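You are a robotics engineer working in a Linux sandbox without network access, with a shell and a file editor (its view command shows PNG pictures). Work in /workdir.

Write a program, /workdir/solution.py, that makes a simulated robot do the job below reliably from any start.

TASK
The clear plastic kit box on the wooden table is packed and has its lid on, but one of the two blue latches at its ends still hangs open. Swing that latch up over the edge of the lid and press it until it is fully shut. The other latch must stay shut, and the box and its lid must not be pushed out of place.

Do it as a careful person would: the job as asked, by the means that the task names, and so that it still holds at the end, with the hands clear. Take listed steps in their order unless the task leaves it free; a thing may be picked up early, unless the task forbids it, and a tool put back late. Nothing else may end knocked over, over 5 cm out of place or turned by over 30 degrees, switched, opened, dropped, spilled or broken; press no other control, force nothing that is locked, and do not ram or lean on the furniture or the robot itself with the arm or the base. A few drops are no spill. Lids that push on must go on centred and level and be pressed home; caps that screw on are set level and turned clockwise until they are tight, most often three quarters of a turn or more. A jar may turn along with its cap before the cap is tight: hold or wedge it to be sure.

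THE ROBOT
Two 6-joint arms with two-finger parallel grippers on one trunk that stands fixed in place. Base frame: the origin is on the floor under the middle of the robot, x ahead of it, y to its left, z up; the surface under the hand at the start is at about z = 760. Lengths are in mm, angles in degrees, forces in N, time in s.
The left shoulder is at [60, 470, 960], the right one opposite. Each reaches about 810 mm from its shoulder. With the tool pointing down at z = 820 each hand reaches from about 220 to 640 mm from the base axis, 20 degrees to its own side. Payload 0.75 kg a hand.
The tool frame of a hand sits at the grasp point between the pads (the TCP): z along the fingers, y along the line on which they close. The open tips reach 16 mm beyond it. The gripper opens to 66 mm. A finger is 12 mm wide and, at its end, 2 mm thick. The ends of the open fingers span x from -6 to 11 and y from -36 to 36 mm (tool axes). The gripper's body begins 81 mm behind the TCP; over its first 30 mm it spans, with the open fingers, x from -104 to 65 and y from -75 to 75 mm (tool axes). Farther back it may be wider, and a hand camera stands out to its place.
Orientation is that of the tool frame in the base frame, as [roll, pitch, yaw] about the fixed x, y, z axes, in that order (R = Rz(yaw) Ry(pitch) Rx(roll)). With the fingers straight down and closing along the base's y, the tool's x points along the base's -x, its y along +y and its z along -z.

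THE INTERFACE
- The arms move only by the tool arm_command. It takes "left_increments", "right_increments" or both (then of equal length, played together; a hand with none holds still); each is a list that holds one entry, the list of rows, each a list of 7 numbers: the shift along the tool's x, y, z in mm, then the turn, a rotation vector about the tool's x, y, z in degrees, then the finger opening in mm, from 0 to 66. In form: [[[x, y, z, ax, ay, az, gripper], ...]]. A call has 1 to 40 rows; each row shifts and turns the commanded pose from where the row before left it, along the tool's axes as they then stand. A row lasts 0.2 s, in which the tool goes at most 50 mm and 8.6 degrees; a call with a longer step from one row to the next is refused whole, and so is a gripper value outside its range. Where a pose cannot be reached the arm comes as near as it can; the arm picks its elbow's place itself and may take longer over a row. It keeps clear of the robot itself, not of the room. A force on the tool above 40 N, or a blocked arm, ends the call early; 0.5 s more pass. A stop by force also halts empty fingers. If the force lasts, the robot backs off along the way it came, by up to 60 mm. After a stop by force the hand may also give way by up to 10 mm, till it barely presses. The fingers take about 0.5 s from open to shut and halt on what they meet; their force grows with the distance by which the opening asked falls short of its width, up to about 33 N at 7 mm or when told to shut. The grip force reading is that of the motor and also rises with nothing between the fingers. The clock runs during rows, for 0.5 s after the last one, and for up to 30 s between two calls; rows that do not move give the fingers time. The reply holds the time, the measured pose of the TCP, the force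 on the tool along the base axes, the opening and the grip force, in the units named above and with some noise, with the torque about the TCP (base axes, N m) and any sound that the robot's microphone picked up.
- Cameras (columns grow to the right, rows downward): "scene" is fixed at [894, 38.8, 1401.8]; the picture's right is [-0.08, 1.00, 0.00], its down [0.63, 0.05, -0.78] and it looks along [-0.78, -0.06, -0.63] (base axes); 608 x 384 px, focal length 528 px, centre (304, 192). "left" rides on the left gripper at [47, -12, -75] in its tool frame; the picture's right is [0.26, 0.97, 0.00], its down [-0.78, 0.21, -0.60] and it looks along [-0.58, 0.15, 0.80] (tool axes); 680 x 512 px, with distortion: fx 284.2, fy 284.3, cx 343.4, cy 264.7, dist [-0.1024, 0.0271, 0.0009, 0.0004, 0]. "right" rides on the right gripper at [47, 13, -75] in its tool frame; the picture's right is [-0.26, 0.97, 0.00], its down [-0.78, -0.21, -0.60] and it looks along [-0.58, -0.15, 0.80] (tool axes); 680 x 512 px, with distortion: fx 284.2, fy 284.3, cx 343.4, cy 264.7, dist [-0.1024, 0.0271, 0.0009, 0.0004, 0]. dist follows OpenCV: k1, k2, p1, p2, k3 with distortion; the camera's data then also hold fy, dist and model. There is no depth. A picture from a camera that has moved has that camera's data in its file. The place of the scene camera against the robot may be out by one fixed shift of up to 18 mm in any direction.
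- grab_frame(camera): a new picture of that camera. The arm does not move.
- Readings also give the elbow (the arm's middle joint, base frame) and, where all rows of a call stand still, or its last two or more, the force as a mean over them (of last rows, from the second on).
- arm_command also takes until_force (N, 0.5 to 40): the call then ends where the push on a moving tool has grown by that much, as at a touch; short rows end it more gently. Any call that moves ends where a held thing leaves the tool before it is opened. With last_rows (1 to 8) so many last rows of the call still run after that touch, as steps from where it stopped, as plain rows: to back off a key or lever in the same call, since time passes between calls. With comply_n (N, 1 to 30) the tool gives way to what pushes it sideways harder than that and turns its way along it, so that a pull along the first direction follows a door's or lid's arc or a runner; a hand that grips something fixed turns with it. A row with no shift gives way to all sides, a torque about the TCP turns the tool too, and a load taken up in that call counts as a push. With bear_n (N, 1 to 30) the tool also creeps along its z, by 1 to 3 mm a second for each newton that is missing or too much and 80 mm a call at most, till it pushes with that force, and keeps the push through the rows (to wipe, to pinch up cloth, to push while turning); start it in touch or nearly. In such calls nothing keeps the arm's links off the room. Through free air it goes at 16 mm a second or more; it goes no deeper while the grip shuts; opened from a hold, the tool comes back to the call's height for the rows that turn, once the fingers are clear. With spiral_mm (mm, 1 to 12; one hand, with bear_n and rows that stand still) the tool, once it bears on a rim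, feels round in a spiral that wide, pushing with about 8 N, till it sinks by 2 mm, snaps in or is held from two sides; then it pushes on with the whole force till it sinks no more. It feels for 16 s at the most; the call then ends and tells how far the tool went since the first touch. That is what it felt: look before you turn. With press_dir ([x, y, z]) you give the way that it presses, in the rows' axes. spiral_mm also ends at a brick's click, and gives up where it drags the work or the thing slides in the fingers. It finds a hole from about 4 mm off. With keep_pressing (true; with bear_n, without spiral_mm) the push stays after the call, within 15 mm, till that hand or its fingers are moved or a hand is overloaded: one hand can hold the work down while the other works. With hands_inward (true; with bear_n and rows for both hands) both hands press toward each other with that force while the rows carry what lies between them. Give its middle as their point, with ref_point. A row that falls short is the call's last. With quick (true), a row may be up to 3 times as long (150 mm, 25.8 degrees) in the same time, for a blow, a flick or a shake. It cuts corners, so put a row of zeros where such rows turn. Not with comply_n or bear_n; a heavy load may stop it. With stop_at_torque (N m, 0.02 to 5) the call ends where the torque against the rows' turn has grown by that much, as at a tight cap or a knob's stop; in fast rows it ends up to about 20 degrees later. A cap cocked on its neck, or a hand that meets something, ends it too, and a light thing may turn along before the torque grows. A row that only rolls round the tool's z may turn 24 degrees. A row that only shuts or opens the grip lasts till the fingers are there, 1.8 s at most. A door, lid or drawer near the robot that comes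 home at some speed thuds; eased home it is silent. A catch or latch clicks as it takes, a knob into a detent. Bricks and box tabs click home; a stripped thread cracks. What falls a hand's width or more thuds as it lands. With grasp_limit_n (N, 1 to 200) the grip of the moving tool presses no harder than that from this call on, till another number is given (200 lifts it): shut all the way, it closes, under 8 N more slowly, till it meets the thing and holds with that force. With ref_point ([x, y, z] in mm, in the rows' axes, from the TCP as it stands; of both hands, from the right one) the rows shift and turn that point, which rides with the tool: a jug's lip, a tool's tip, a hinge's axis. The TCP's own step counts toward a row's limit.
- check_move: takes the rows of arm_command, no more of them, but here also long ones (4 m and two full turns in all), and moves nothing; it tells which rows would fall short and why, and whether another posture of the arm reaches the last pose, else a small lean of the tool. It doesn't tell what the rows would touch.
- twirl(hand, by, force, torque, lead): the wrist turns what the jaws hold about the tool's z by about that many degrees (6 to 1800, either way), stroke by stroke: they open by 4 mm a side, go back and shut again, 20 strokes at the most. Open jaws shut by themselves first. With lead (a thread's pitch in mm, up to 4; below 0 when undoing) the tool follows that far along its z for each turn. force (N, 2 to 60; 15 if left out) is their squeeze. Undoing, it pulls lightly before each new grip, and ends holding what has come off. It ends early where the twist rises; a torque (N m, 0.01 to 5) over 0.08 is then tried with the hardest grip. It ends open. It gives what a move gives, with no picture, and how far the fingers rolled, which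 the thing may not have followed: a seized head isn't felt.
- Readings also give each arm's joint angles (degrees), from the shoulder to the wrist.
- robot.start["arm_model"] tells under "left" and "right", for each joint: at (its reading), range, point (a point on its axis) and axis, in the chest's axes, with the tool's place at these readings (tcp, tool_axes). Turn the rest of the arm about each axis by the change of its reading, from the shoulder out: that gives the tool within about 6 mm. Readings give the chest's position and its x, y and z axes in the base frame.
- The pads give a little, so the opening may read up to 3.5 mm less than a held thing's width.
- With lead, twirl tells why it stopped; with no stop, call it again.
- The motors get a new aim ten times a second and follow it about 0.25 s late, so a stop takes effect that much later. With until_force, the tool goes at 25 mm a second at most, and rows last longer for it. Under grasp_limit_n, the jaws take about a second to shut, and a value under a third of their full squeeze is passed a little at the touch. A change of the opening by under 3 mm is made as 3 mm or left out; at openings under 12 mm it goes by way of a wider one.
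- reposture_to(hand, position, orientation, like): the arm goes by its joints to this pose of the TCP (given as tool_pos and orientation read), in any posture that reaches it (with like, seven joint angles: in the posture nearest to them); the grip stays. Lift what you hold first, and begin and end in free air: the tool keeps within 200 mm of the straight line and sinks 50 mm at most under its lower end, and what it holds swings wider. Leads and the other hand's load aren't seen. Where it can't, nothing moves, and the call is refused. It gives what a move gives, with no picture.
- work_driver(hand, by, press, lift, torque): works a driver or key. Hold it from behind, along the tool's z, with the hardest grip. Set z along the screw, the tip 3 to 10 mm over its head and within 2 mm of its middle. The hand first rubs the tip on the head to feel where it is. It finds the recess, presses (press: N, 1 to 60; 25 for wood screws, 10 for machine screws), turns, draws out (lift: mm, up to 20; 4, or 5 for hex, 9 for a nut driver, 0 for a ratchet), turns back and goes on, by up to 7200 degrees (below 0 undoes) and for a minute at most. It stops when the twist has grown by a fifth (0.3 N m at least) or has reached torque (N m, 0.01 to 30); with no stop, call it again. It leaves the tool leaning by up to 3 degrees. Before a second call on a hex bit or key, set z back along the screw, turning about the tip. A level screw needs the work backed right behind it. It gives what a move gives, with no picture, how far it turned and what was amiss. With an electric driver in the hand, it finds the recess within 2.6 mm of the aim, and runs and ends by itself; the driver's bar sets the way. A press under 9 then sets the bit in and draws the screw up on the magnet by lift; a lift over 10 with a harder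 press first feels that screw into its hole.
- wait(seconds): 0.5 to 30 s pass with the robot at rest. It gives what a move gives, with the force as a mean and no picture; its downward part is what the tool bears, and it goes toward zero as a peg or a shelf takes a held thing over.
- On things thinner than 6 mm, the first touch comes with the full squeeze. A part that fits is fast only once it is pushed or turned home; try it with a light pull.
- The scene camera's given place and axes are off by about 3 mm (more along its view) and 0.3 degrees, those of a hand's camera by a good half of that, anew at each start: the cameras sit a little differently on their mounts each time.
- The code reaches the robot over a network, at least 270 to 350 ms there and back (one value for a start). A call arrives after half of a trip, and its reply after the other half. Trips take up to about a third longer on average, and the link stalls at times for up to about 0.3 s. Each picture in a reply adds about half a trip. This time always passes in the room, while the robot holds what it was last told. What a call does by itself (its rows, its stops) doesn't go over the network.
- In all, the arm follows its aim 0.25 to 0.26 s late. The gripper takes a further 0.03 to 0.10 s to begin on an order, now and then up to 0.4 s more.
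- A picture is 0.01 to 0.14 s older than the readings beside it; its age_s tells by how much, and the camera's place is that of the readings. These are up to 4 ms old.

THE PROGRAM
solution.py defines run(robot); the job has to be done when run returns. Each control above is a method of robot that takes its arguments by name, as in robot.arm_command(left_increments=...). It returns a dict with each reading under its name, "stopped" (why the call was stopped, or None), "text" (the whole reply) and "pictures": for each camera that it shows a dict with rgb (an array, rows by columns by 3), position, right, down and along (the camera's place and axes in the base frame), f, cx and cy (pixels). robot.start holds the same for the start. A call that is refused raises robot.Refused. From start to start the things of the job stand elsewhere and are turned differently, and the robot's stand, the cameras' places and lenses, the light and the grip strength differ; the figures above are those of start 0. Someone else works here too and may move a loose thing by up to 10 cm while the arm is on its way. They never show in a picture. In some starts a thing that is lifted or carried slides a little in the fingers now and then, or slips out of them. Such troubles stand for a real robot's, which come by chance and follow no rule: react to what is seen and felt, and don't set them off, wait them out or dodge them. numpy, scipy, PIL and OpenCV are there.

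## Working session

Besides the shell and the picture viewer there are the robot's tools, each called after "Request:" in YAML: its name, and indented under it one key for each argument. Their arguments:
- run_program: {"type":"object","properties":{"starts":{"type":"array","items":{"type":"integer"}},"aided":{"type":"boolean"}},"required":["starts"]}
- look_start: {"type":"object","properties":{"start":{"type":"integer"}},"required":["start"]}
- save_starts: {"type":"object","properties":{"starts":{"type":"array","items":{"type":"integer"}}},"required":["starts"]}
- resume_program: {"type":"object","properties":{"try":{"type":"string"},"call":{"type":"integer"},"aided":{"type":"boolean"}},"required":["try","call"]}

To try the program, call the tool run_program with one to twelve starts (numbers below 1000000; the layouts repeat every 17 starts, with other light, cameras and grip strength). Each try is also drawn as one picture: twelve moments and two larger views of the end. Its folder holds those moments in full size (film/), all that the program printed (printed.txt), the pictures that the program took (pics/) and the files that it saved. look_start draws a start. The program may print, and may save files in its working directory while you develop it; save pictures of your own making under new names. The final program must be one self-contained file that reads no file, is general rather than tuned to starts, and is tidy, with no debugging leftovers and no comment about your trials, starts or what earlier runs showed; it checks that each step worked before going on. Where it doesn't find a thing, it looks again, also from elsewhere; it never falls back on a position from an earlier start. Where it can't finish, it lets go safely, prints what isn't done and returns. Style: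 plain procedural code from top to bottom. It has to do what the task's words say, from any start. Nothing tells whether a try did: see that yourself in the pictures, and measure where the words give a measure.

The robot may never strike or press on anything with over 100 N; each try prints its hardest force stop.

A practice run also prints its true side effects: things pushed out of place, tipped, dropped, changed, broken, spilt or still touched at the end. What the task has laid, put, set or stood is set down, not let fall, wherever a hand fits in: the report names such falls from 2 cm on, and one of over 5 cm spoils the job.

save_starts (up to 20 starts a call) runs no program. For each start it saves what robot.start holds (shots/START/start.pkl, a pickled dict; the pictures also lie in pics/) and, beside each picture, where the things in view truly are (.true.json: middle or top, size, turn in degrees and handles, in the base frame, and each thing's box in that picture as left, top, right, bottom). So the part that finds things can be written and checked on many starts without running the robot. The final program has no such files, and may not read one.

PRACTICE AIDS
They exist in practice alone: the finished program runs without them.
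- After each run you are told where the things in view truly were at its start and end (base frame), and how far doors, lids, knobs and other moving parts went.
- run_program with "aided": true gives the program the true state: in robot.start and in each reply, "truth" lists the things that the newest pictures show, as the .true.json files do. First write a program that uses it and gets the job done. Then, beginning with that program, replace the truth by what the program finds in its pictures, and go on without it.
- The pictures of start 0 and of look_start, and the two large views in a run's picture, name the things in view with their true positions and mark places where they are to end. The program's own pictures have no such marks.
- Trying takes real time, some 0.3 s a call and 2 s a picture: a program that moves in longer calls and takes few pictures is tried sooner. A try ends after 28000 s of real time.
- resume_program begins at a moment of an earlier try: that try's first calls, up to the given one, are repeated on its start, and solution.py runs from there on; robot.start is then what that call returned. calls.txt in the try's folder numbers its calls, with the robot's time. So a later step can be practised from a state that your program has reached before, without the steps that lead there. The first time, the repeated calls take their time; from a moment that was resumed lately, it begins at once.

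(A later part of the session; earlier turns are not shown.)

Request:
run_program:
  starts: [100,101,102,103,104,105,106,107,108]

```text
start 100: the program ran to its end; ended at 127 s after 67 calls; force stops 0; side effects: none; picture: runs/013_start100/film.png
truly, at the start (base frame, mm): table box left latch middle [520.0, -27.0, 879.0], turned to 148.0 degrees (shut 0.0, open 150.0); table box carry handle middle [507.0, -200.0, 927.0], turned to -0.0 degrees (shut 0.0, open 92.0); box lid middle [520.0, -200.0, 916.0], turned -90.0 degrees; storage box middle [520.0, -200.0, 840.0], turned -90.0 degrees; hand weight middle [520.0, -200.0, 798.0], turned -90.0 degrees; table box right latch middle [520.0, -370.0, 918.0], turned to -0.0 degrees (shut 0.0, open 150.0)
truly, at the end (base frame, mm): table box left latch middle [519.0, -28.0, 918.0], turned to -0.0 degrees (shut 0.0, open 150.0); table box right latch middle [520.0, -368.0, 918.0], turned to -0.0 degrees (shut 0.0, open 150.0); table box carry handle middle [506.0, -198.0, 927.0], turned to -0.0 degrees (shut 0.0, open 92.0); box lid middle [520.0, -198.0, 916.0], turned -90.0 degrees; storage box middle [520.0, -198.0, 840.0], turned -90.0 degrees; hand weight middle [520.0, -198.0, 798.0], turned -90.0 degrees
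truly, parts that move: table box left latch turns from 0 (shut) to 150 (open) degrees: 148 at the start, -0 to 148.2 on the way, -0 at the end; table box carry handle turns from 0 (shut) to 92 (open) degrees: -0 at the start, -0 to -0 on the way, -0 at the end; table box right latch turns from 0 (shut) to 150 (open) degrees: -0 at the start, -0 to -0 on the way, -0 at the end
Done: both latches are shut and the hands are clear.

start 101: the program ran to its end; ended at 119 s after 59 calls; force stops 0; side effects: none; picture: runs/013_start101/film.png
truly, at the start (base frame, mm): table box left latch middle [470.0, -27.0, 879.0], turned to 148.0 degrees (shut 0.0, open 150.0); table box carry handle middle [457.0, -200.0, 927.0], turned to -0.0 degrees (shut 0.0, open 92.0); box lid middle [470.0, -200.0, 916.0], turned -90.0 degrees; storage box middle [470.0, -200.0, 840.0], turned -90.0 degrees; hand weight middle [470.0, -200.0, 798.0], turned -90.0 degrees; table box right latch middle [470.0, -370.0, 918.0], turned to -0.0 degrees (shut 0.0, open 150.0)
truly, at the end (base frame, mm): table box left latch middle [470.0, -29.0, 918.0], turned to -0.0 degrees (shut 0.0, open 150.0); table box right latch middle [470.0, -368.0, 918.0], turned to -0.0 degrees (shut 0.0, open 150.0); table box carry handle middle [457.0, -198.0, 927.0], turned to -0.0 degrees (shut 0.0, open 92.0); box lid middle [470.0, -198.0, 916.0], turned -90.0 degrees; storage box middle [470.0, -198.0, 840.0], turned -90.0 degrees; hand weight middle [470.0, -198.0, 798.0], turned -90.0 degrees
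truly, parts that move: table box left latch turns from 0 (shut) to 150 (open) degrees: 148 at the start, -0 to 148.1 on the way, -0 at the end; table box carry handle turns from 0 (shut) to 92 (open) degrees: -0 at the start, -0 to -0 on the way, -0 at the end; table box right latch turns from 0 (shut) to 150 (open) degrees: -0 at the start, -0 to -0 on the way, -0 at the end
Done: both latches are shut and the hands are clear.

start 102: the program ran to its end; ended at 117 s after 60 calls; force stops 0; side effects: none; picture: runs/013_start102/film.png
truly, at the start (base frame, mm): table box left latch middle [520.0, -27.0, 879.0], turned to 148.0 degrees (shut 0.0, open 150.0); table box carry handle middle [507.0, -200.0, 927.0], turned to -0.0 degrees (shut 0.0, open 92.0); box lid middle [520.0, -200.0, 916.0], turned -90.0 degrees; storage box middle [520.0, -200.0, 840.0], turned -90.0 degrees; table box right latch middle [520.0, -370.0, 918.0], turned to -0.0 degrees (shut 0.0, open 150.0); hand weight middle [520.0, -200.0, 798.0], turned -90.0 degrees
truly, at the end (base frame, mm): table box left latch middle [519.0, -28.0, 918.0], turned to -0.0 degrees (shut 0.0, open 150.0); table box right latch middle [520.0, -368.0, 918.0], turned to -0.0 degrees (shut 0.0, open 150.0); table box carry handle middle [506.0, -198.0, 927.0], turned to -0.0 degrees (shut 0.0, open 92.0); box lid middle [520.0, -198.0, 916.0], turned -90.0 degrees; storage box middle [519.0, -198.0, 840.0], turned -90.0 degrees; hand weight middle [519.0, -198.0, 798.0], turned -90.0 degrees
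truly, parts that move: table box left latch turns from 0 (shut) to 150 (open) degrees: 148 at the start, -0 to 148.2 on the way, -0 at the end; table box carry handle turns from 0 (shut) to 92 (open) degrees: -0 at the start, -0 to -0 on the way, -0 at the end; table box right latch turns from 0 (shut) to 150 (open) degrees: -0 at the start, -0 to -0 on the way, -0 at the end
Done: both latches are shut and the hands are clear.

start 103: the program ran to its end; ended at 124 s after 64 calls; force stops 0; side effects: none; picture: runs/013_start103/film.png
truly, at the start (base frame, mm): table box left latch middle [470.0, -27.0, 879.0], turned to 148.0 degrees (shut 0.0, open 150.0); table box carry handle middle [457.0, -200.0, 927.0], turned to -0.0 degrees (shut 0.0, open 92.0); box lid middle [470.0, -200.0, 916.0], turned -90.0 degrees; storage box middle [470.0, -200.0, 840.0], turned -90.0 degrees; hand weight middle [470.0, -200.0, 798.0], turned -90.0 degrees; table box right latch middle [470.0, -370.0, 918.0], turned to -0.0 degrees (shut 0.0, open 150.0)
truly, at the end (base frame, mm): table box left latch middle [469.0, -29.0, 918.0], turned to -0.0 degrees (shut 0.0, open 150.0); table box right latch middle [470.0, -369.0, 918.0], turned to -0.0 degrees (shut 0.0, open 150.0); table box carry handle middle [456.0, -198.0, 927.0], turned to -0.0 degrees (shut 0.0, open 92.0); box lid middle [470.0, -198.0, 916.0], turned -90.0 degrees; storage box middle [470.0, -199.0, 840.0], turned -90.0 degrees; hand weight middle [470.0, -199.0, 798.0], turned -90.0 degrees
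truly, parts that move: table box left latch turns from 0 (shut) to 150 (open) degrees: 148 at the start, -0 to 148.2 on the way, -0 at the end; table box carry handle turns from 0 (shut) to 92 (open) degrees: -0 at the start, -0 to -0 on the way, -0 at the end; table box right latch turns from 0 (shut) to 150 (open) degrees: -0 at the start, -0 to -0 on the way, -0 at the end
Done: both latches are shut and the hands are clear.

start 104: the program ran to its end; ended at 126 s after 63 calls; force stops 0; side effects: none; picture: runs/013_start104/film.png
truly, at the start (base frame, mm): table box left latch middle [470.0, -27.0, 879.0], turned to 148.0 degrees (shut 0.0, open 150.0); table box carry handle middle [457.0, -200.0, 927.0], turned to -0.0 degrees (shut 0.0, open 92.0); box lid middle [470.0, -200.0, 916.0], turned -90.0 degrees; storage box middle [470.0, -200.0, 840.0], turned -90.0 degrees; hand weight middle [470.0, -200.0, 798.0], turned -90.0 degrees; table box right latch middle [470.0, -370.0, 918.0], turned to -0.0 degrees (shut 0.0, open 150.0)
truly, at the end (base frame, mm): table box left latch middle [469.0, -28.0, 918.0], turned to -0.0 degrees (shut 0.0, open 150.0); table box right latch middle [470.0, -368.0, 918.0], turned to -0.0 degrees (shut 0.0, open 150.0); table box carry handle middle [456.0, -197.0, 927.0], turned to -0.0 degrees (shut 0.0, open 92.0); box lid middle [470.0, -197.0, 916.0], turned -90.0 degrees; storage box middle [470.0, -198.0, 840.0], turned -90.0 degrees; hand weight middle [470.0, -198.0, 798.0], turned -90.0 degrees
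truly, parts that move: table box left latch turns from 0 (shut) to 150 (open) degrees: 148 at the start, -0 to 148.2 on the way, -0 at the end; table box carry handle turns from 0 (shut) to 92 (open) degrees: -0 at the start, -0 to -0 on the way, -0 at the end; table box right latch turns from 0 (shut) to 150 (open) degrees: -0 at the start, -0 to -0 on the way, -0 at the end
Done: both latches are shut and the hands are clear.

start 105: the program ran to its end; ended at 125 s after 63 calls; force stops 0; side effects: none; picture: runs/013_start105/film.png
truly, at the start (base frame, mm): table box left latch middle [470.0, -27.0, 879.0], turned to 148.0 degrees (shut 0.0, open 150.0); table box carry handle middle [457.0, -200.0, 927.0], turned to -0.0 degrees (shut 0.0, open 92.0); box lid middle [470.0, -200.0, 916.0], turned -90.0 degrees; storage box middle [470.0, -200.0, 840.0], turned -90.0 degrees; table box right latch middle [470.0, -370.0, 918.0], turned to -0.0 degrees (shut 0.0, open 150.0); hand weight middle [470.0, -200.0, 798.0], turned -90.0 degrees
truly, at the end (base frame, mm): table box left latch middle [469.0, -29.0, 918.0], turned to -0.0 degrees (shut 0.0, open 150.0); table box right latch middle [470.0, -368.0, 918.0], turned to -0.0 degrees (shut 0.0, open 150.0); table box carry handle middle [457.0, -198.0, 927.0], turned to -0.0 degrees (shut 0.0, open 92.0); box lid middle [470.0, -198.0, 916.0], turned -90.0 degrees; storage box middle [470.0, -199.0, 840.0], turned -90.0 degrees; hand weight middle [470.0, -199.0, 798.0], turned -90.0 degrees
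truly, parts that move: table box left latch turns from 0 (shut) to 150 (open) degrees: 148 at the start, -0 to 148.2 on the way, -0 at the end; table box carry handle turns from 0 (shut) to 92 (open) degrees: -0 at the start, -0 to -0 on the way, -0 at the end; table box right latch turns from 0 (shut) to 150 (open) degrees: -0 at the start, -0 to -0 on the way, -0 at the end
Done: both latches are shut and the hands are clear.

start 106: the program ran to its end; ended at 126 s after 66 calls; force stops 0; side effects: none; picture: runs/013_start106/film.png
truly, at the start (base frame, mm): table box left latch middle [470.0, 23.0, 879.0], turned to 148.0 degrees (shut 0.0, open 150.0); table box carry handle middle [457.0, -150.0, 927.0], turned to -0.0 degrees (shut 0.0, open 92.0); box lid middle [470.0, -150.0, 916.0], turned -90.0 degrees; storage box middle [470.0, -150.0, 840.0], turned -90.0 degrees; hand weight middle [470.0, -150.0, 798.0], turned -90.0 degrees; table box right latch middle [470.0, -320.0, 918.0], turned to -0.0 degrees (shut 0.0, open 150.0)
truly, at the end (base frame, mm): table box left latch middle [469.0, 24.0, 918.0], turned to -0.0 degrees (shut 0.0, open 150.0); table box right latch middle [472.0, -315.0, 918.0], turned to -0.0 degrees (shut 0.0, open 150.0); table box carry handle middle [457.0, -145.0, 927.0], turned to -0.0 degrees (shut 0.0, open 92.0); box lid middle [471.0, -145.0, 916.0], turned -90.0 degrees; storage box middle [471.0, -145.0, 840.0], turned -90.0 degrees; hand weight middle [471.0, -145.0, 798.0], turned -90.0 degrees
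truly, parts that move: table box left latch turns from 0 (shut) to 150 (open) degrees: 148 at the start, -0 to 148.2 on the way, -0 at the end; table box carry handle turns from 0 (shut) to 92 (open) degrees: -0 at the start, -0 to -0 on the way, -0 at the end; table box right latch turns from 0 (shut) to 150 (open) degrees: -0 at the start, -0 to -0 on the way, -0 at the end
Done: both latches are shut and the hands are clear.

start 107: the program ran to its end; ended at 126 s after 64 calls; force stops 0; side effects: none; picture: runs/013_start107/film.png
truly, at the start (base frame, mm): table box left latch middle [470.0, -27.0, 879.0], turned to 148.0 degrees (shut 0.0, open 150.0); table box carry handle middle [457.0, -200.0, 927.0], turned to -0.0 degrees (shut 0.0, open 92.0); box lid middle [470.0, -200.0, 916.0], turned -90.0 degrees; storage box middle [470.0, -200.0, 840.0], turned -90.0 degrees; hand weight middle [470.0, -200.0, 798.0], turned -90.0 degrees; table box right latch middle [470.0, -370.0, 918.0], turned to -0.0 degrees (shut 0.0, open 150.0)
truly, at the end (base frame, mm): table box left latch middle [469.0, -29.0, 918.0], turned to -0.0 degrees (shut 0.0, open 150.0); table box right latch middle [470.0, -368.0, 918.0], turned to -0.0 degrees (shut 0.0, open 150.0); table box carry handle middle [456.0, -198.0, 927.0], turned to -0.0 degrees (shut 0.0, open 92.0); box lid middle [470.0, -198.0, 916.0], turned -90.0 degrees; storage box middle [470.0, -199.0, 840.0], turned -90.0 degrees; hand weight middle [470.0, -199.0, 798.0], turned -90.0 degrees
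truly, parts that move: table box left latch turns from 0 (shut) to 150 (open) degrees: 148 at the start, -0 to 148.2 on the way, -0 at the end; table box carry handle turns from 0 (shut) to 92 (open) degrees: -0 at the start, -0 to -0 on the way, -0 at the end; table box right latch turns from 0 (shut) to 150 (open) degrees: -0 at the start, -0 to -0 on the way, -0 at the end
Done: both latches are shut and the hands are clear.

start 108: the program ran to its end; ended at 126 s after 66 calls; force stops 0; side effects: none; picture: runs/013_start108/film.png
truly, at the start (base frame, mm): table box left latch middle [470.0, 23.0, 879.0], turned to 148.0 degrees (shut 0.0, open 150.0); table box carry handle middle [457.0, -150.0, 927.0], turned to -0.0 degrees (shut 0.0, open 92.0); box lid middle [470.0, -150.0, 916.0], turned -90.0 degrees; storage box middle [470.0, -150.0, 840.0], turned -90.0 degrees; hand weight middle [470.0, -150.0, 798.0], turned -90.0 degrees; table box right latch middle [470.0, -320.0, 918.0], turned to -0.0 degrees (shut 0.0, open 150.0)
truly, at the end (base frame, mm): table box left latch middle [469.0, 22.0, 918.0], turned to -0.0 degrees (shut 0.0, open 150.0); table box right latch middle [470.0, -317.0, 918.0], turned to -0.0 degrees (shut 0.0, open 150.0); table box carry handle middle [456.0, -147.0, 927.0], turned to -0.0 degrees (shut 0.0, open 92.0); box lid middle [470.0, -147.0, 916.0], turned -90.0 degrees; storage box middle [470.0, -148.0, 840.0], turned -90.0 degrees; hand weight middle [470.0, -147.0, 798.0], turned -90.0 degrees
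truly, parts that move: table box left latch turns from 0 (shut) to 150 (open) degrees: 148 at the start, -0 to 148.2 on the way, -0 at the end; table box carry handle turns from 0 (shut) to 92 (open) degrees: -0 at the start, -0 to -0 on the way, -0 at the end; table box right latch turns from 0 (shut) to 150 (open) degrees: -0 at the start, -0 to -0 on the way, -0 at the end
Done: both latches are shut and the hands are clear.
```

View /workdir/runs/013_start106/film.png

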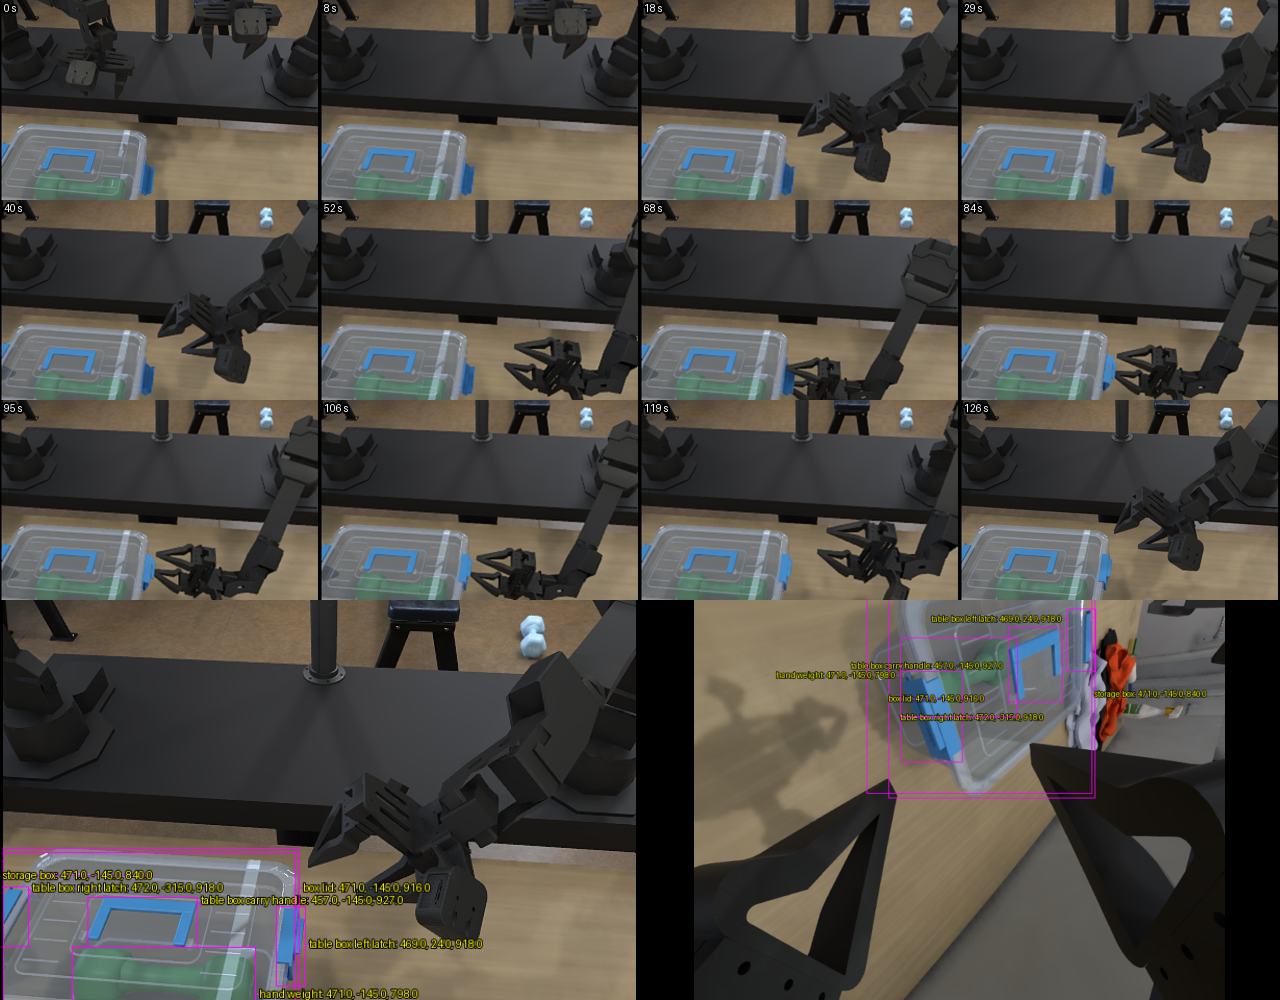

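Request:
run_program:
  starts: [109,110,111,112,113,114,115,116]

```text
start 109: the program ran to its end; ended at 116 s after 62 calls; force stops 0; side effects: none; picture: runs/014_start109/film.png
truly, at the start (base frame, mm): table box left latch middle [470.0, -27.0, 879.0], turned to 148.0 degrees (shut 0.0, open 150.0); table box carry handle middle [457.0, -200.0, 927.0], turned to -0.0 degrees (shut 0.0, open 92.0); box lid middle [470.0, -200.0, 916.0], turned -90.0 degrees; storage box middle [470.0, -200.0, 840.0], turned -90.0 degrees; hand weight middle [470.0, -200.0, 798.0], turned -90.0 degrees; table box right latch middle [470.0, -370.0, 918.0], turned to -0.0 degrees (shut 0.0, open 150.0)
truly, at the end (base frame, mm): table box left latch middle [469.0, -29.0, 918.0], turned to -0.0 degrees (shut 0.0, open 150.0); table box right latch middle [470.0, -369.0, 918.0], turned to -0.0 degrees (shut 0.0, open 150.0); table box carry handle middle [456.0, -199.0, 927.0], turned to -0.0 degrees (shut 0.0, open 92.0); box lid middle [470.0, -199.0, 916.0], turned -90.0 degrees; storage box middle [470.0, -199.0, 840.0], turned -90.0 degrees; hand weight middle [470.0, -199.0, 798.0], turned -90.0 degrees
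truly, parts that move: table box left latch turns from 0 (shut) to 150 (open) degrees: 148 at the start, -0 to 148.2 on the way, -0 at the end; table box carry handle turns from 0 (shut) to 92 (open) degrees: -0 at the start, -0 to -0 on the way, -0 at the end; table box right latch turns from 0 (shut) to 150 (open) degrees: -0 at the start, -0 to -0 on the way, -0 at the end
Done: both latches are shut and the hands are clear.

start 110: the program ran to its end; ended at 124 s after 67 calls; force stops 0; side effects: none; picture: runs/014_start110/film.png
truly, at the start (base frame, mm): table box left latch middle [470.0, -27.0, 879.0], turned to 148.0 degrees (shut 0.0, open 150.0); table box carry handle middle [457.0, -200.0, 927.0], turned to -0.0 degrees (shut 0.0, open 92.0); box lid middle [470.0, -200.0, 916.0], turned -90.0 degrees; storage box middle [470.0, -200.0, 840.0], turned -90.0 degrees; hand weight middle [470.0, -200.0, 798.0], turned -90.0 degrees; table box right latch middle [470.0, -370.0, 918.0], turned to -0.0 degrees (shut 0.0, open 150.0)
truly, at the end (base frame, mm): table box left latch middle [470.0, -28.0, 918.0], turned to -0.0 degrees (shut 0.0, open 150.0); table box right latch middle [471.0, -367.0, 918.0], turned to -0.0 degrees (shut 0.0, open 150.0); table box carry handle middle [457.0, -197.0, 927.0], turned to -0.0 degrees (shut 0.0, open 92.0); box lid middle [470.0, -197.0, 916.0], turned -90.0 degrees; storage box middle [470.0, -198.0, 840.0], turned -90.0 degrees; hand weight middle [470.0, -197.0, 798.0], turned -90.0 degrees
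truly, parts that move: table box left latch turns from 0 (shut) to 150 (open) degrees: 148 at the start, -0 to 148.2 on the way, -0 at the end; table box carry handle turns from 0 (shut) to 92 (open) degrees: -0 at the start, -0 to -0 on the way, -0 at the end; table box right latch turns from 0 (shut) to 150 (open) degrees: -0 at the start, -0 to -0 on the way, -0 at the end
Done: both latches are shut and the hands are clear.

start 111: the program ran to its end; ended at 119 s after 61 calls; force stops 0; side effects: none; picture: runs/014_start111/film.png
truly, at the start (base frame, mm): table box left latch middle [470.0, 23.0, 879.0], turned to 148.0 degrees (shut 0.0, open 150.0); table box carry handle middle [457.0, -150.0, 927.0], turned to -0.0 degrees (shut 0.0, open 92.0); box lid middle [470.0, -150.0, 916.0], turned -90.0 degrees; storage box middle [470.0, -150.0, 840.0], turned -90.0 degrees; table box right latch middle [470.0, -320.0, 918.0], turned to -0.0 degrees (shut 0.0, open 150.0); hand weight middle [470.0, -150.0, 798.0], turned -90.0 degrees
truly, at the end (base frame, mm): table box left latch middle [470.0, 21.0, 918.0], turned to -0.0 degrees (shut 0.0, open 150.0); table box right latch middle [470.0, -318.0, 918.0], turned to -0.0 degrees (shut 0.0, open 150.0); table box carry handle middle [457.0, -148.0, 927.0], turned to -0.0 degrees (shut 0.0, open 92.0); box lid middle [470.0, -148.0, 916.0], turned -90.0 degrees; storage box middle [470.0, -149.0, 840.0], turned -90.0 degrees; hand weight middle [470.0, -148.0, 798.0], turned -90.0 degrees
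truly, parts that move: table box left latch turns from 0 (shut) to 150 (open) degrees: 148 at the start, -0 to 148.2 on the way, -0 at the end; table box carry handle turns from 0 (shut) to 92 (open) degrees: -0 at the start, -0 to -0 on the way, -0 at the end; table box right latch turns from 0 (shut) to 150 (open) degrees: -0 at the start, -0 to -0 on the way, -0 at the end
Done: both latches are shut and the hands are clear.

start 112: the program ran to its end; ended at 116 s after 60 calls; force stops 0; side effects: none; picture: runs/014_start112/film.png
truly, at the start (base frame, mm): table box left latch middle [520.0, 23.0, 879.0], turned to 148.0 degrees (shut 0.0, open 150.0); table box carry handle middle [507.0, -150.0, 927.0], turned to -0.0 degrees (shut 0.0, open 92.0); box lid middle [520.0, -150.0, 916.0], turned -90.0 degrees; storage box middle [520.0, -150.0, 840.0], turned -90.0 degrees; table box right latch middle [520.0, -320.0, 918.0], turned to -0.0 degrees (shut 0.0, open 150.0); hand weight middle [520.0, -150.0, 798.0], turned -90.0 degrees
truly, at the end (base frame, mm): table box left latch middle [519.0, 20.0, 918.0], turned to -0.0 degrees (shut 0.0, open 150.0); table box right latch middle [520.0, -319.0, 918.0], turned to -0.0 degrees (shut 0.0, open 150.0); table box carry handle middle [506.0, -149.0, 927.0], turned to -0.0 degrees (shut 0.0, open 92.0); box lid middle [520.0, -149.0, 916.0], turned -90.0 degrees; storage box middle [520.0, -149.0, 840.0], turned -90.0 degrees; hand weight middle [520.0, -149.0, 798.0], turned -90.0 degrees
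truly, parts that move: table box left latch turns from 0 (shut) to 150 (open) degrees: 148 at the start, -0 to 148.2 on the way, -0 at the end; table box carry handle turns from 0 (shut) to 92 (open) degrees: -0 at the start, -0 to -0 on the way, -0 at the end; table box right latch turns from 0 (shut) to 150 (open) degrees: -0 at the start, -0 to -0 on the way, -0 at the end
Done: both latches are shut and the hands are clear.

start 113: the program ran to its end; ended at 120 s after 64 calls; force stops 0; side effects: none; picture: runs/014_start113/film.png
truly, at the start (base frame, mm): table box left latch middle [470.0, -27.0, 879.0], turned to 148.0 degrees (shut 0.0, open 150.0); table box carry handle middle [457.0, -200.0, 927.0], turned to -0.0 degrees (shut 0.0, open 92.0); box lid middle [470.0, -200.0, 916.0], turned -90.0 degrees; storage box middle [470.0, -200.0, 840.0], turned -90.0 degrees; table box right latch middle [470.0, -370.0, 918.0], turned to -0.0 degrees (shut 0.0, open 150.0); hand weight middle [470.0, -200.0, 798.0], turned -90.0 degrees
truly, at the end (base frame, mm): table box left latch middle [469.0, -29.0, 918.0], turned to -0.0 degrees (shut 0.0, open 150.0); table box right latch middle [470.0, -368.0, 918.0], turned to -0.0 degrees (shut 0.0, open 150.0); table box carry handle middle [456.0, -198.0, 927.0], turned to -0.0 degrees (shut 0.0, open 92.0); box lid middle [470.0, -198.0, 916.0], turned -90.0 degrees; storage box middle [470.0, -199.0, 840.0], turned -90.0 degrees; hand weight middle [470.0, -199.0, 798.0], turned -90.0 degrees
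truly, parts that move: table box left latch turns from 0 (shut) to 150 (open) degrees: 148 at the start, -0 to 148.2 on the way, -0 at the end; table box carry handle turns from 0 (shut) to 92 (open) degrees: -0 at the start, -0 to -0 on the way, -0 at the end; table box right latch turns from 0 (shut) to 150 (open) degrees: -0 at the start, -0 to -0 on the way, -0 at the end
Done: both latches are shut and the hands are clear.

start 114: the program ran to its end; ended at 121 s after 61 calls; force stops 0; side effects: none; picture: runs/014_start114/film.png
truly, at the start (base frame, mm): table box left latch middle [470.0, -27.0, 879.0], turned to 148.0 degrees (shut 0.0, open 150.0); table box carry handle middle [457.0, -200.0, 927.0], turned to -0.0 degrees (shut 0.0, open 92.0); box lid middle [470.0, -200.0, 916.0], turned -90.0 degrees; storage box middle [470.0, -200.0, 840.0], turned -90.0 degrees; hand weight middle [470.0, -200.0, 798.0], turned -90.0 degrees; table box right latch middle [470.0, -370.0, 918.0], turned to -0.0 degrees (shut 0.0, open 150.0)
truly, at the end (base frame, mm): table box left latch middle [469.0, -28.0, 918.0], turned to -0.0 degrees (shut 0.0, open 150.0); table box right latch middle [471.0, -368.0, 918.0], turned to -0.0 degrees (shut 0.0, open 150.0); table box carry handle middle [457.0, -198.0, 927.0], turned to -0.0 degrees (shut 0.0, open 92.0); box lid middle [470.0, -198.0, 916.0], turned -90.0 degrees; storage box middle [470.0, -198.0, 840.0], turned -90.0 degrees; hand weight middle [470.0, -198.0, 798.0], turned -90.0 degrees
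truly, parts that move: table box left latch turns from 0 (shut) to 150 (open) degrees: 148 at the start, -0 to 148.2 on the way, -0 at the end; table box carry handle turns from 0 (shut) to 92 (open) degrees: -0 at the start, -0 to -0 on the way, -0 at the end; table box right latch turns from 0 (shut) to 150 (open) degrees: -0 at the start, -0 to -0 on the way, -0 at the end
Done: both latches are shut and the hands are clear.

start 115: the program ran to its end; ended at 125 s after 65 calls; force stops 0; side effects: none; picture: runs/014_start115/film.png
truly, at the start (base frame, mm): table box left latch middle [470.0, 23.0, 879.0], turned to 148.0 degrees (shut 0.0, open 150.0); table box carry handle middle [457.0, -150.0, 927.0], turned to -0.0 degrees (shut 0.0, open 92.0); box lid middle [470.0, -150.0, 916.0], turned -90.0 degrees; storage box middle [470.0, -150.0, 840.0], turned -90.0 degrees; table box right latch middle [470.0, -320.0, 918.0], turned to -0.0 degrees (shut 0.0, open 150.0); hand weight middle [470.0, -150.0, 798.0], turned -90.0 degrees
truly, at the end (base frame, mm): table box left latch middle [469.0, 22.0, 918.0], turned to -0.0 degrees (shut 0.0, open 150.0); table box right latch middle [470.0, -317.0, 918.0], turned to -0.0 degrees (shut 0.0, open 150.0); table box carry handle middle [456.0, -147.0, 927.0], turned to -0.0 degrees (shut 0.0, open 92.0); box lid middle [470.0, -147.0, 916.0], turned -90.0 degrees; storage box middle [470.0, -147.0, 840.0], turned -90.0 degrees; hand weight middle [470.0, -147.0, 798.0], turned -90.0 degrees
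truly, parts that move: table box left latch turns from 0 (shut) to 150 (open) degrees: 148 at the start, -0 to 148.2 on the way, -0 at the end; table box carry handle turns from 0 (shut) to 92 (open) degrees: -0 at the start, -0 to -0 on the way, -0 at the end; table box right latch turns from 0 (shut) to 150 (open) degrees: -0 at the start, -0 to -0 on the way, -0 at the end
Done: both latches are shut and the hands are clear.

start 116: the program ran to its end; ended at 119 s after 61 calls; force stops 0; side effects: none; picture: runs/014_start116/film.png
truly, at the start (base frame, mm): table box left latch middle [520.0, 23.0, 879.0], turned to 148.0 degrees (shut 0.0, open 150.0); table box carry handle middle [507.0, -150.0, 927.0], turned to -0.0 degrees (shut 0.0, open 92.0); box lid middle [520.0, -150.0, 916.0], turned -90.0 degrees; storage box middle [520.0, -150.0, 840.0], turned -90.0 degrees; hand weight middle [520.0, -150.0, 798.0], turned -90.0 degrees; table box right latch middle [520.0, -320.0, 918.0], turned to -0.0 degrees (shut 0.0, open 150.0)
truly, at the end (base frame, mm): table box left latch middle [520.0, 22.0, 918.0], turned to -0.0 degrees (shut 0.0, open 150.0); table box right latch middle [520.0, -318.0, 918.0], turned to -0.0 degrees (shut 0.0, open 150.0); table box carry handle middle [506.0, -148.0, 927.0], turned to -0.0 degrees (shut 0.0, open 92.0); box lid middle [520.0, -148.0, 916.0], turned -90.0 degrees; storage box middle [520.0, -148.0, 840.0], turned -90.0 degrees; hand weight middle [520.0, -148.0, 798.0], turned -90.0 degrees
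truly, parts that move: table box left latch turns from 0 (shut) to 150 (open) degrees: 148 at the start, -0 to 148.2 on the way, -0 at the end; table box carry handle turns from 0 (shut) to 92 (open) degrees: -0 at the start, -0 to -0 on the way, -0 at the end; table box right latch turns from 0 (shut) to 150 (open) degrees: -0 at the start, -0 to -0 on the way, -0 at the end
Done: both latches are shut and the hands are clear.
```

Request:
run_program:
  starts: [2029,3517,4861,7333,12007,25013,48611,90121,131071,270001,524287,777781]

```text
start 2029: the program ran to its end; ended at 117 s after 61 calls; force stops 0; side effects: none; picture: runs/015_start2029/film.png
truly, at the start (base frame, mm): table box left latch middle [470.0, 23.0, 879.0], turned to 148.0 degrees (shut 0.0, open 150.0); table box carry handle middle [457.0, -150.0, 927.0], turned to -0.0 degrees (shut 0.0, open 92.0); box lid middle [470.0, -150.0, 916.0], turned -90.0 degrees; storage box middle [470.0, -150.0, 840.0], turned -90.0 degrees; hand weight middle [470.0, -150.0, 798.0], turned -90.0 degrees; table box right latch middle [470.0, -320.0, 918.0], turned to -0.0 degrees (shut 0.0, open 150.0)
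truly, at the end (base frame, mm): table box left latch middle [470.0, 21.0, 918.0], turned to -0.0 degrees (shut 0.0, open 150.0); table box right latch middle [470.0, -318.0, 918.0], turned to -0.0 degrees (shut 0.0, open 150.0); table box carry handle middle [456.0, -148.0, 927.0], turned to -0.0 degrees (shut 0.0, open 92.0); box lid middle [470.0, -148.0, 916.0], turned -90.0 degrees; storage box middle [470.0, -148.0, 840.0], turned -90.0 degrees; hand weight middle [470.0, -148.0, 798.0], turned -90.0 degrees
truly, parts that move: table box left latch turns from 0 (shut) to 150 (open) degrees: 148 at the start, -0 to 148.2 on the way, -0 at the end; table box carry handle turns from 0 (shut) to 92 (open) degrees: -0 at the start, -0 to -0 on the way, -0 at the end; table box right latch turns from 0 (shut) to 150 (open) degrees: -0 at the start, -0 to -0 on the way, -0 at the end
Done: both latches are shut and the hands are clear.

start 3517: the program ran to its end; ended at 243 s after 128 calls; force stops 0; side effects: none; picture: runs/015_start3517/film.png
truly, at the start (base frame, mm): table box left latch middle [520.0, -27.0, 879.0], turned to 148.0 degrees (shut 0.0, open 150.0); table box carry handle middle [507.0, -200.0, 927.0], turned to -0.0 degrees (shut 0.0, open 92.0); box lid middle [520.0, -200.0, 916.0], turned -90.0 degrees; storage box middle [520.0, -200.0, 840.0], turned -90.0 degrees; table box right latch middle [520.0, -370.0, 918.0], turned to -0.0 degrees (shut 0.0, open 150.0); hand weight middle [520.0, -200.0, 798.0], turned -90.0 degrees
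truly, at the end (base frame, mm): table box left latch middle [523.0, -33.0, 918.0], turned to -0.0 degrees (shut 0.0, open 150.0); table box right latch middle [520.0, -372.0, 918.0], turned to -0.0 degrees (shut 0.0, open 150.0); table box carry handle middle [509.0, -202.0, 927.0], turned to -0.0 degrees (shut 0.0, open 92.0); box lid middle [522.0, -202.0, 916.0], turned -90.0 degrees; storage box middle [522.0, -203.0, 840.0], turned -90.0 degrees; hand weight middle [522.0, -202.0, 798.0], turned -90.0 degrees
truly, parts that move: table box left latch turns from 0 (shut) to 150 (open) degrees: 148 at the start, -0 to 148.2 on the way, -0 at the end; table box carry handle turns from 0 (shut) to 92 (open) degrees: -0 at the start, -0 to -0 on the way, -0 at the end; table box right latch turns from 0 (shut) to 150 (open) degrees: -0 at the start, -0 to -0 on the way, -0 at the end
Trouble: the right hand does not see its end of the box
Trouble: the latch is not where the right hand expects it
Trouble: the right hand does not see its end of the box
Trouble: the right hand does not see its end of the box
Trouble: the right hand does not see its end of the box
Not done: the latch was not seen to be shut.

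start 4861: the program ran to its end; ended at 120 s after 61 calls; force stops 0; side effects: none; picture: runs/015_start4861/film.png
truly, at the start (base frame, mm): table box left latch middle [470.0, -27.0, 879.0], turned to 148.0 degrees (shut 0.0, open 150.0); table box carry handle middle [457.0, -200.0, 927.0], turned to -0.0 degrees (shut 0.0, open 92.0); box lid middle [470.0, -200.0, 916.0], turned -90.0 degrees; storage box middle [470.0, -200.0, 840.0], turned -90.0 degrees; table box right latch middle [470.0, -370.0, 918.0], turned to -0.0 degrees (shut 0.0, open 150.0); hand weight middle [470.0, -200.0, 798.0], turned -90.0 degrees
truly, at the end (base frame, mm): table box left latch middle [469.0, -28.0, 918.0], turned to -0.0 degrees (shut 0.0, open 150.0); table box right latch middle [470.0, -368.0, 918.0], turned to -0.0 degrees (shut 0.0, open 150.0); table box carry handle middle [457.0, -198.0, 927.0], turned to -0.0 degrees (shut 0.0, open 92.0); box lid middle [470.0, -198.0, 916.0], turned -90.0 degrees; storage box middle [470.0, -198.0, 840.0], turned -90.0 degrees; hand weight middle [470.0, -198.0, 798.0], turned -90.0 degrees
truly, parts that move: table box left latch turns from 0 (shut) to 150 (open) degrees: 148 at the start, -0 to 148.2 on the way, -0 at the end; table box carry handle turns from 0 (shut) to 92 (open) degrees: -0 at the start, -0 to -0 on the way, -0 at the end; table box right latch turns from 0 (shut) to 150 (open) degrees: -0 at the start, -0 to -0 on the way, -0 at the end
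Done: both latches are shut and the hands are clear.

start 7333: the program ran to its end; ended at 118 s after 64 calls; force stops 0; side effects: none; picture: runs/015_start7333/film.png
truly, at the start (base frame, mm): table box left latch middle [470.0, 23.0, 879.0], turned to 148.0 degrees (shut 0.0, open 150.0); table box carry handle middle [457.0, -150.0, 927.0], turned to -0.0 degrees (shut 0.0, open 92.0); box lid middle [470.0, -150.0, 916.0], turned -90.0 degrees; storage box middle [470.0, -150.0, 840.0], turned -90.0 degrees; table box right latch middle [470.0, -320.0, 918.0], turned to -0.0 degrees (shut 0.0, open 150.0); hand weight middle [470.0, -150.0, 798.0], turned -90.0 degrees
truly, at the end (base frame, mm): table box left latch middle [469.0, 22.0, 918.0], turned to -0.0 degrees (shut 0.0, open 150.0); table box right latch middle [470.0, -317.0, 918.0], turned to -0.0 degrees (shut 0.0, open 150.0); table box carry handle middle [456.0, -147.0, 927.0], turned to -0.0 degrees (shut 0.0, open 92.0); box lid middle [470.0, -147.0, 916.0], turned -90.0 degrees; storage box middle [470.0, -148.0, 840.0], turned -90.0 degrees; hand weight middle [470.0, -148.0, 798.0], turned -90.0 degrees
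truly, parts that move: table box left latch turns from 0 (shut) to 150 (open) degrees: 148 at the start, -0 to 148.2 on the way, -0 at the end; table box carry handle turns from 0 (shut) to 92 (open) degrees: -0 at the start, -0 to -0 on the way, -0 at the end; table box right latch turns from 0 (shut) to 150 (open) degrees: -0 at the start, -0 to -0 on the way, -0 at the end
Done: both latches are shut and the hands are clear.

start 12007: the program ran to its end; ended at 126 s after 65 calls; force stops 0; side effects: none; picture: runs/015_start12007/film.png
truly, at the start (base frame, mm): table box left latch middle [470.0, -27.0, 879.0], turned to 148.0 degrees (shut 0.0, open 150.0); table box carry handle middle [457.0, -200.0, 927.0], turned to -0.0 degrees (shut 0.0, open 92.0); box lid middle [470.0, -200.0, 916.0], turned -90.0 degrees; storage box middle [470.0, -200.0, 840.0], turned -90.0 degrees; table box right latch middle [470.0, -370.0, 918.0], turned to -0.0 degrees (shut 0.0, open 150.0); hand weight middle [470.0, -200.0, 798.0], turned -90.0 degrees
truly, at the end (base frame, mm): table box left latch middle [469.0, -29.0, 918.0], turned to -0.0 degrees (shut 0.0, open 150.0); table box right latch middle [470.0, -369.0, 918.0], turned to -0.0 degrees (shut 0.0, open 150.0); table box carry handle middle [456.0, -199.0, 927.0], turned to -0.0 degrees (shut 0.0, open 92.0); box lid middle [470.0, -199.0, 916.0], turned -90.0 degrees; storage box middle [470.0, -199.0, 840.0], turned -90.0 degrees; hand weight middle [470.0, -199.0, 798.0], turned -90.0 degrees
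truly, parts that move: table box left latch turns from 0 (shut) to 150 (open) degrees: 148 at the start, -0 to 148.2 on the way, -0 at the end; table box carry handle turns from 0 (shut) to 92 (open) degrees: -0 at the start, -0 to -0 on the way, -0 at the end; table box right latch turns from 0 (shut) to 150 (open) degrees: -0 at the start, -0 to -0 on the way, -0 at the end
Done: both latches are shut and the hands are clear.

start 25013: the program ran to its end; ended at 117 s after 60 calls; force stops 0; side effects: none; picture: runs/015_start25013/film.png
truly, at the start (base frame, mm): table box left latch middle [470.0, 23.0, 879.0], turned to 148.0 degrees (shut 0.0, open 150.0); table box carry handle middle [457.0, -150.0, 927.0], turned to -0.0 degrees (shut 0.0, open 92.0); box lid middle [470.0, -150.0, 916.0], turned -90.0 degrees; storage box middle [470.0, -150.0, 840.0], turned -90.0 degrees; hand weight middle [470.0, -150.0, 798.0], turned -90.0 degrees; table box right latch middle [470.0, -320.0, 918.0], turned to -0.0 degrees (shut 0.0, open 150.0)
truly, at the end (base frame, mm): table box left latch middle [470.0, 21.0, 918.0], turned to -0.0 degrees (shut 0.0, open 150.0); table box right latch middle [470.0, -319.0, 918.0], turned to -0.0 degrees (shut 0.0, open 150.0); table box carry handle middle [457.0, -149.0, 927.0], turned to -0.0 degrees (shut 0.0, open 92.0); box lid middle [470.0, -149.0, 916.0], turned -90.0 degrees; storage box middle [470.0, -149.0, 840.0], turned -90.0 degrees; hand weight middle [470.0, -149.0, 798.0], turned -90.0 degrees
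truly, parts that move: table box left latch turns from 0 (shut) to 150 (open) degrees: 148 at the start, -0 to 148.2 on the way, -0 at the end; table box carry handle turns from 0 (shut) to 92 (open) degrees: -0 at the start, -0 to -0 on the way, -0 at the end; table box right latch turns from 0 (shut) to 150 (open) degrees: -0 at the start, -0 to -0 on the way, -0 at the end
Done: both latches are shut and the hands are clear.

start 48611: the program ran to its end; ended at 124 s after 64 calls; force stops 0; side effects: none; picture: runs/015_start48611/film.png
truly, at the start (base frame, mm): table box left latch middle [470.0, -27.0, 879.0], turned to 148.0 degrees (shut 0.0, open 150.0); table box carry handle middle [457.0, -200.0, 927.0], turned to -0.0 degrees (shut 0.0, open 92.0); box lid middle [470.0, -200.0, 916.0], turned -90.0 degrees; storage box middle [470.0, -200.0, 840.0], turned -90.0 degrees; table box right latch middle [470.0, -370.0, 918.0], turned to -0.0 degrees (shut 0.0, open 150.0); hand weight middle [470.0, -200.0, 798.0], turned -90.0 degrees
truly, at the end (base frame, mm): table box left latch middle [469.0, -28.0, 918.0], turned to -0.0 degrees (shut 0.0, open 150.0); table box right latch middle [470.0, -368.0, 918.0], turned to -0.0 degrees (shut 0.0, open 150.0); table box carry handle middle [457.0, -198.0, 927.0], turned to -0.0 degrees (shut 0.0, open 92.0); box lid middle [470.0, -198.0, 916.0], turned -90.0 degrees; storage box middle [470.0, -198.0, 840.0], turned -90.0 degrees; hand weight middle [470.0, -198.0, 798.0], turned -90.0 degrees
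truly, parts that move: table box left latch turns from 0 (shut) to 150 (open) degrees: 148 at the start, -0 to 148.2 on the way, -0 at the end; table box carry handle turns from 0 (shut) to 92 (open) degrees: -0 at the start, -0 to -0 on the way, -0 at the end; table box right latch turns from 0 (shut) to 150 (open) degrees: -0 at the start, -0 to -0 on the way, -0 at the end
Done: both latches are shut and the hands are clear.

start 90121: the program ran to its end; ended at 127 s after 68 calls; force stops 0; side effects: none; picture: runs/015_start90121/film.png
truly, at the start (base frame, mm): table box left latch middle [470.0, 23.0, 879.0], turned to 148.0 degrees (shut 0.0, open 150.0); table box carry handle middle [457.0, -150.0, 927.0], turned to -0.0 degrees (shut 0.0, open 92.0); box lid middle [470.0, -150.0, 916.0], turned -90.0 degrees; storage box middle [470.0, -150.0, 840.0], turned -90.0 degrees; table box right latch middle [470.0, -320.0, 918.0], turned to -0.0 degrees (shut 0.0, open 150.0); hand weight middle [470.0, -150.0, 798.0], turned -90.0 degrees
truly, at the end (base frame, mm): table box left latch middle [469.0, 21.0, 918.0], turned to -0.0 degrees (shut 0.0, open 150.0); table box right latch middle [470.0, -318.0, 918.0], turned to -0.0 degrees (shut 0.0, open 150.0); table box carry handle middle [457.0, -148.0, 927.0], turned to -0.0 degrees (shut 0.0, open 92.0); box lid middle [470.0, -148.0, 916.0], turned -90.0 degrees; storage box middle [470.0, -148.0, 840.0], turned -90.0 degrees; hand weight middle [470.0, -148.0, 798.0], turned -90.0 degrees
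truly, parts that move: table box left latch turns from 0 (shut) to 150 (open) degrees: 148 at the start, -0 to 148.2 on the way, -0 at the end; table box carry handle turns from 0 (shut) to 92 (open) degrees: -0 at the start, -0 to -0 on the way, -0 at the end; table box right latch turns from 0 (shut) to 150 (open) degrees: -0 at the start, -0 to -0 on the way, -0 at the end
Done: both latches are shut and the hands are clear.

start 131071: the program ran to its end; ended at 123 s after 63 calls; force stops 0; side effects: none; picture: runs/015_start131071/film.png
truly, at the start (base frame, mm): table box left latch middle [470.0, -27.0, 879.0], turned to 148.0 degrees (shut 0.0, open 150.0); table box carry handle middle [457.0, -200.0, 927.0], turned to -0.0 degrees (shut 0.0, open 92.0); box lid middle [470.0, -200.0, 916.0], turned -90.0 degrees; storage box middle [470.0, -200.0, 840.0], turned -90.0 degrees; hand weight middle [470.0, -200.0, 798.0], turned -90.0 degrees; table box right latch middle [470.0, -370.0, 918.0], turned to -0.0 degrees (shut 0.0, open 150.0)
truly, at the end (base frame, mm): table box left latch middle [470.0, -27.0, 918.0], turned to -0.0 degrees (shut 0.0, open 150.0); table box right latch middle [471.0, -367.0, 918.0], turned to -0.0 degrees (shut 0.0, open 150.0); table box carry handle middle [457.0, -197.0, 927.0], turned to -0.0 degrees (shut 0.0, open 92.0); box lid middle [470.0, -197.0, 916.0], turned -90.0 degrees; storage box middle [470.0, -197.0, 840.0], turned -90.0 degrees; hand weight middle [470.0, -197.0, 798.0], turned -90.0 degrees
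truly, parts that move: table box left latch turns from 0 (shut) to 150 (open) degrees: 148 at the start, -0 to 148.2 on the way, -0 at the end; table box carry handle turns from 0 (shut) to 92 (open) degrees: -0 at the start, -0 to -0 on the way, -0 at the end; table box right latch turns from 0 (shut) to 150 (open) degrees: -0 at the start, -0 to -0 on the way, -0 at the end
Done: both latches are shut and the hands are clear.

start 270001: the program ran to its end; ended at 117 s after 61 calls; force stops 0; side effects: none; picture: runs/015_start270001/film.png
truly, at the start (base frame, mm): table box left latch middle [470.0, -27.0, 879.0], turned to 148.0 degrees (shut 0.0, open 150.0); table box carry handle middle [457.0, -200.0, 927.0], turned to -0.0 degrees (shut 0.0, open 92.0); box lid middle [470.0, -200.0, 916.0], turned -90.0 degrees; storage box middle [470.0, -200.0, 840.0], turned -90.0 degrees; hand weight middle [470.0, -200.0, 798.0], turned -90.0 degrees; table box right latch middle [470.0, -370.0, 918.0], turned to -0.0 degrees (shut 0.0, open 150.0)
truly, at the end (base frame, mm): table box left latch middle [469.0, -28.0, 918.0], turned to -0.0 degrees (shut 0.0, open 150.0); table box right latch middle [470.0, -368.0, 918.0], turned to -0.0 degrees (shut 0.0, open 150.0); table box carry handle middle [457.0, -198.0, 927.0], turned to -0.0 degrees (shut 0.0, open 92.0); box lid middle [470.0, -198.0, 916.0], turned -90.0 degrees; storage box middle [470.0, -198.0, 840.0], turned -90.0 degrees; hand weight middle [470.0, -198.0, 798.0], turned -90.0 degrees
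truly, parts that move: table box left latch turns from 0 (shut) to 150 (open) degrees: 148 at the start, -0 to 148.2 on the way, -0 at the end; table box carry handle turns from 0 (shut) to 92 (open) degrees: -0 at the start, -0 to -0 on the way, -0 at the end; table box right latch turns from 0 (shut) to 150 (open) degrees: -0 at the start, -0 to -0 on the way, -0 at the end
Done: both latches are shut and the hands are clear.

start 524287: the program ran to its end; ended at 128 s after 68 calls; force stops 0; side effects: none; picture: runs/015_start524287/film.png
truly, at the start (base frame, mm): table box left latch middle [470.0, -27.0, 879.0], turned to 148.0 degrees (shut 0.0, open 150.0); table box carry handle middle [457.0, -200.0, 927.0], turned to -0.0 degrees (shut 0.0, open 92.0); box lid middle [470.0, -200.0, 916.0], turned -90.0 degrees; storage box middle [470.0, -200.0, 840.0], turned -90.0 degrees; table box right latch middle [470.0, -370.0, 918.0], turned to -0.0 degrees (shut 0.0, open 150.0); hand weight middle [470.0, -200.0, 798.0], turned -90.0 degrees
truly, at the end (base frame, mm): table box left latch middle [469.0, -28.0, 918.0], turned to -0.0 degrees (shut 0.0, open 150.0); table box right latch middle [471.0, -367.0, 918.0], turned to -0.0 degrees (shut 0.0, open 150.0); table box carry handle middle [457.0, -197.0, 927.0], turned to -0.0 degrees (shut 0.0, open 92.0); box lid middle [470.0, -197.0, 916.0], turned -90.0 degrees; storage box middle [470.0, -197.0, 840.0], turned -90.0 degrees; hand weight middle [470.0, -197.0, 798.0], turned -90.0 degrees
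truly, parts that move: table box left latch turns from 0 (shut) to 150 (open) degrees: 148 at the start, -0 to 148.2 on the way, -0 at the end; table box carry handle turns from 0 (shut) to 92 (open) degrees: -0 at the start, -0 to -0 on the way, -0 at the end; table box right latch turns from 0 (shut) to 150 (open) degrees: -0 at the start, -0 to -0 on the way, -0 at the end
Done: both latches are shut and the hands are clear.

start 777781: the program ran to its end; ended at 121 s after 64 calls; force stops 0; side effects: none; picture: runs/015_start777781/film.png
truly, at the start (base frame, mm): table box left latch middle [520.0, 23.0, 879.0], turned to 148.0 degrees (shut 0.0, open 150.0); table box carry handle middle [507.0, -150.0, 927.0], turned to -0.0 degrees (shut 0.0, open 92.0); box lid middle [520.0, -150.0, 916.0], turned -90.0 degrees; storage box middle [520.0, -150.0, 840.0], turned -90.0 degrees; hand weight middle [520.0, -150.0, 798.0], turned -90.0 degrees; table box right latch middle [520.0, -320.0, 918.0], turned to -0.0 degrees (shut 0.0, open 150.0)
truly, at the end (base frame, mm): table box left latch middle [520.0, 21.0, 918.0], turned to -0.0 degrees (shut 0.0, open 150.0); table box right latch middle [520.0, -318.0, 918.0], turned to -0.0 degrees (shut 0.0, open 150.0); table box carry handle middle [507.0, -148.0, 927.0], turned to -0.0 degrees (shut 0.0, open 92.0); box lid middle [520.0, -148.0, 916.0], turned -90.0 degrees; storage box middle [520.0, -148.0, 840.0], turned -90.0 degrees; hand weight middle [520.0, -148.0, 798.0], turned -90.0 degrees
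truly, parts that move: table box left latch turns from 0 (shut) to 150 (open) degrees: 148 at the start, -0 to 148.2 on the way, -0 at the end; table box carry handle turns from 0 (shut) to 92 (open) degrees: -0 at the start, -0 to -0 on the way, -0 at the end; table box right latch turns from 0 (shut) to 150 (open) degrees: -0 at the start, -0 to -0 on the way, -0 at the end
Done: both latches are shut and the hands are clear.
```

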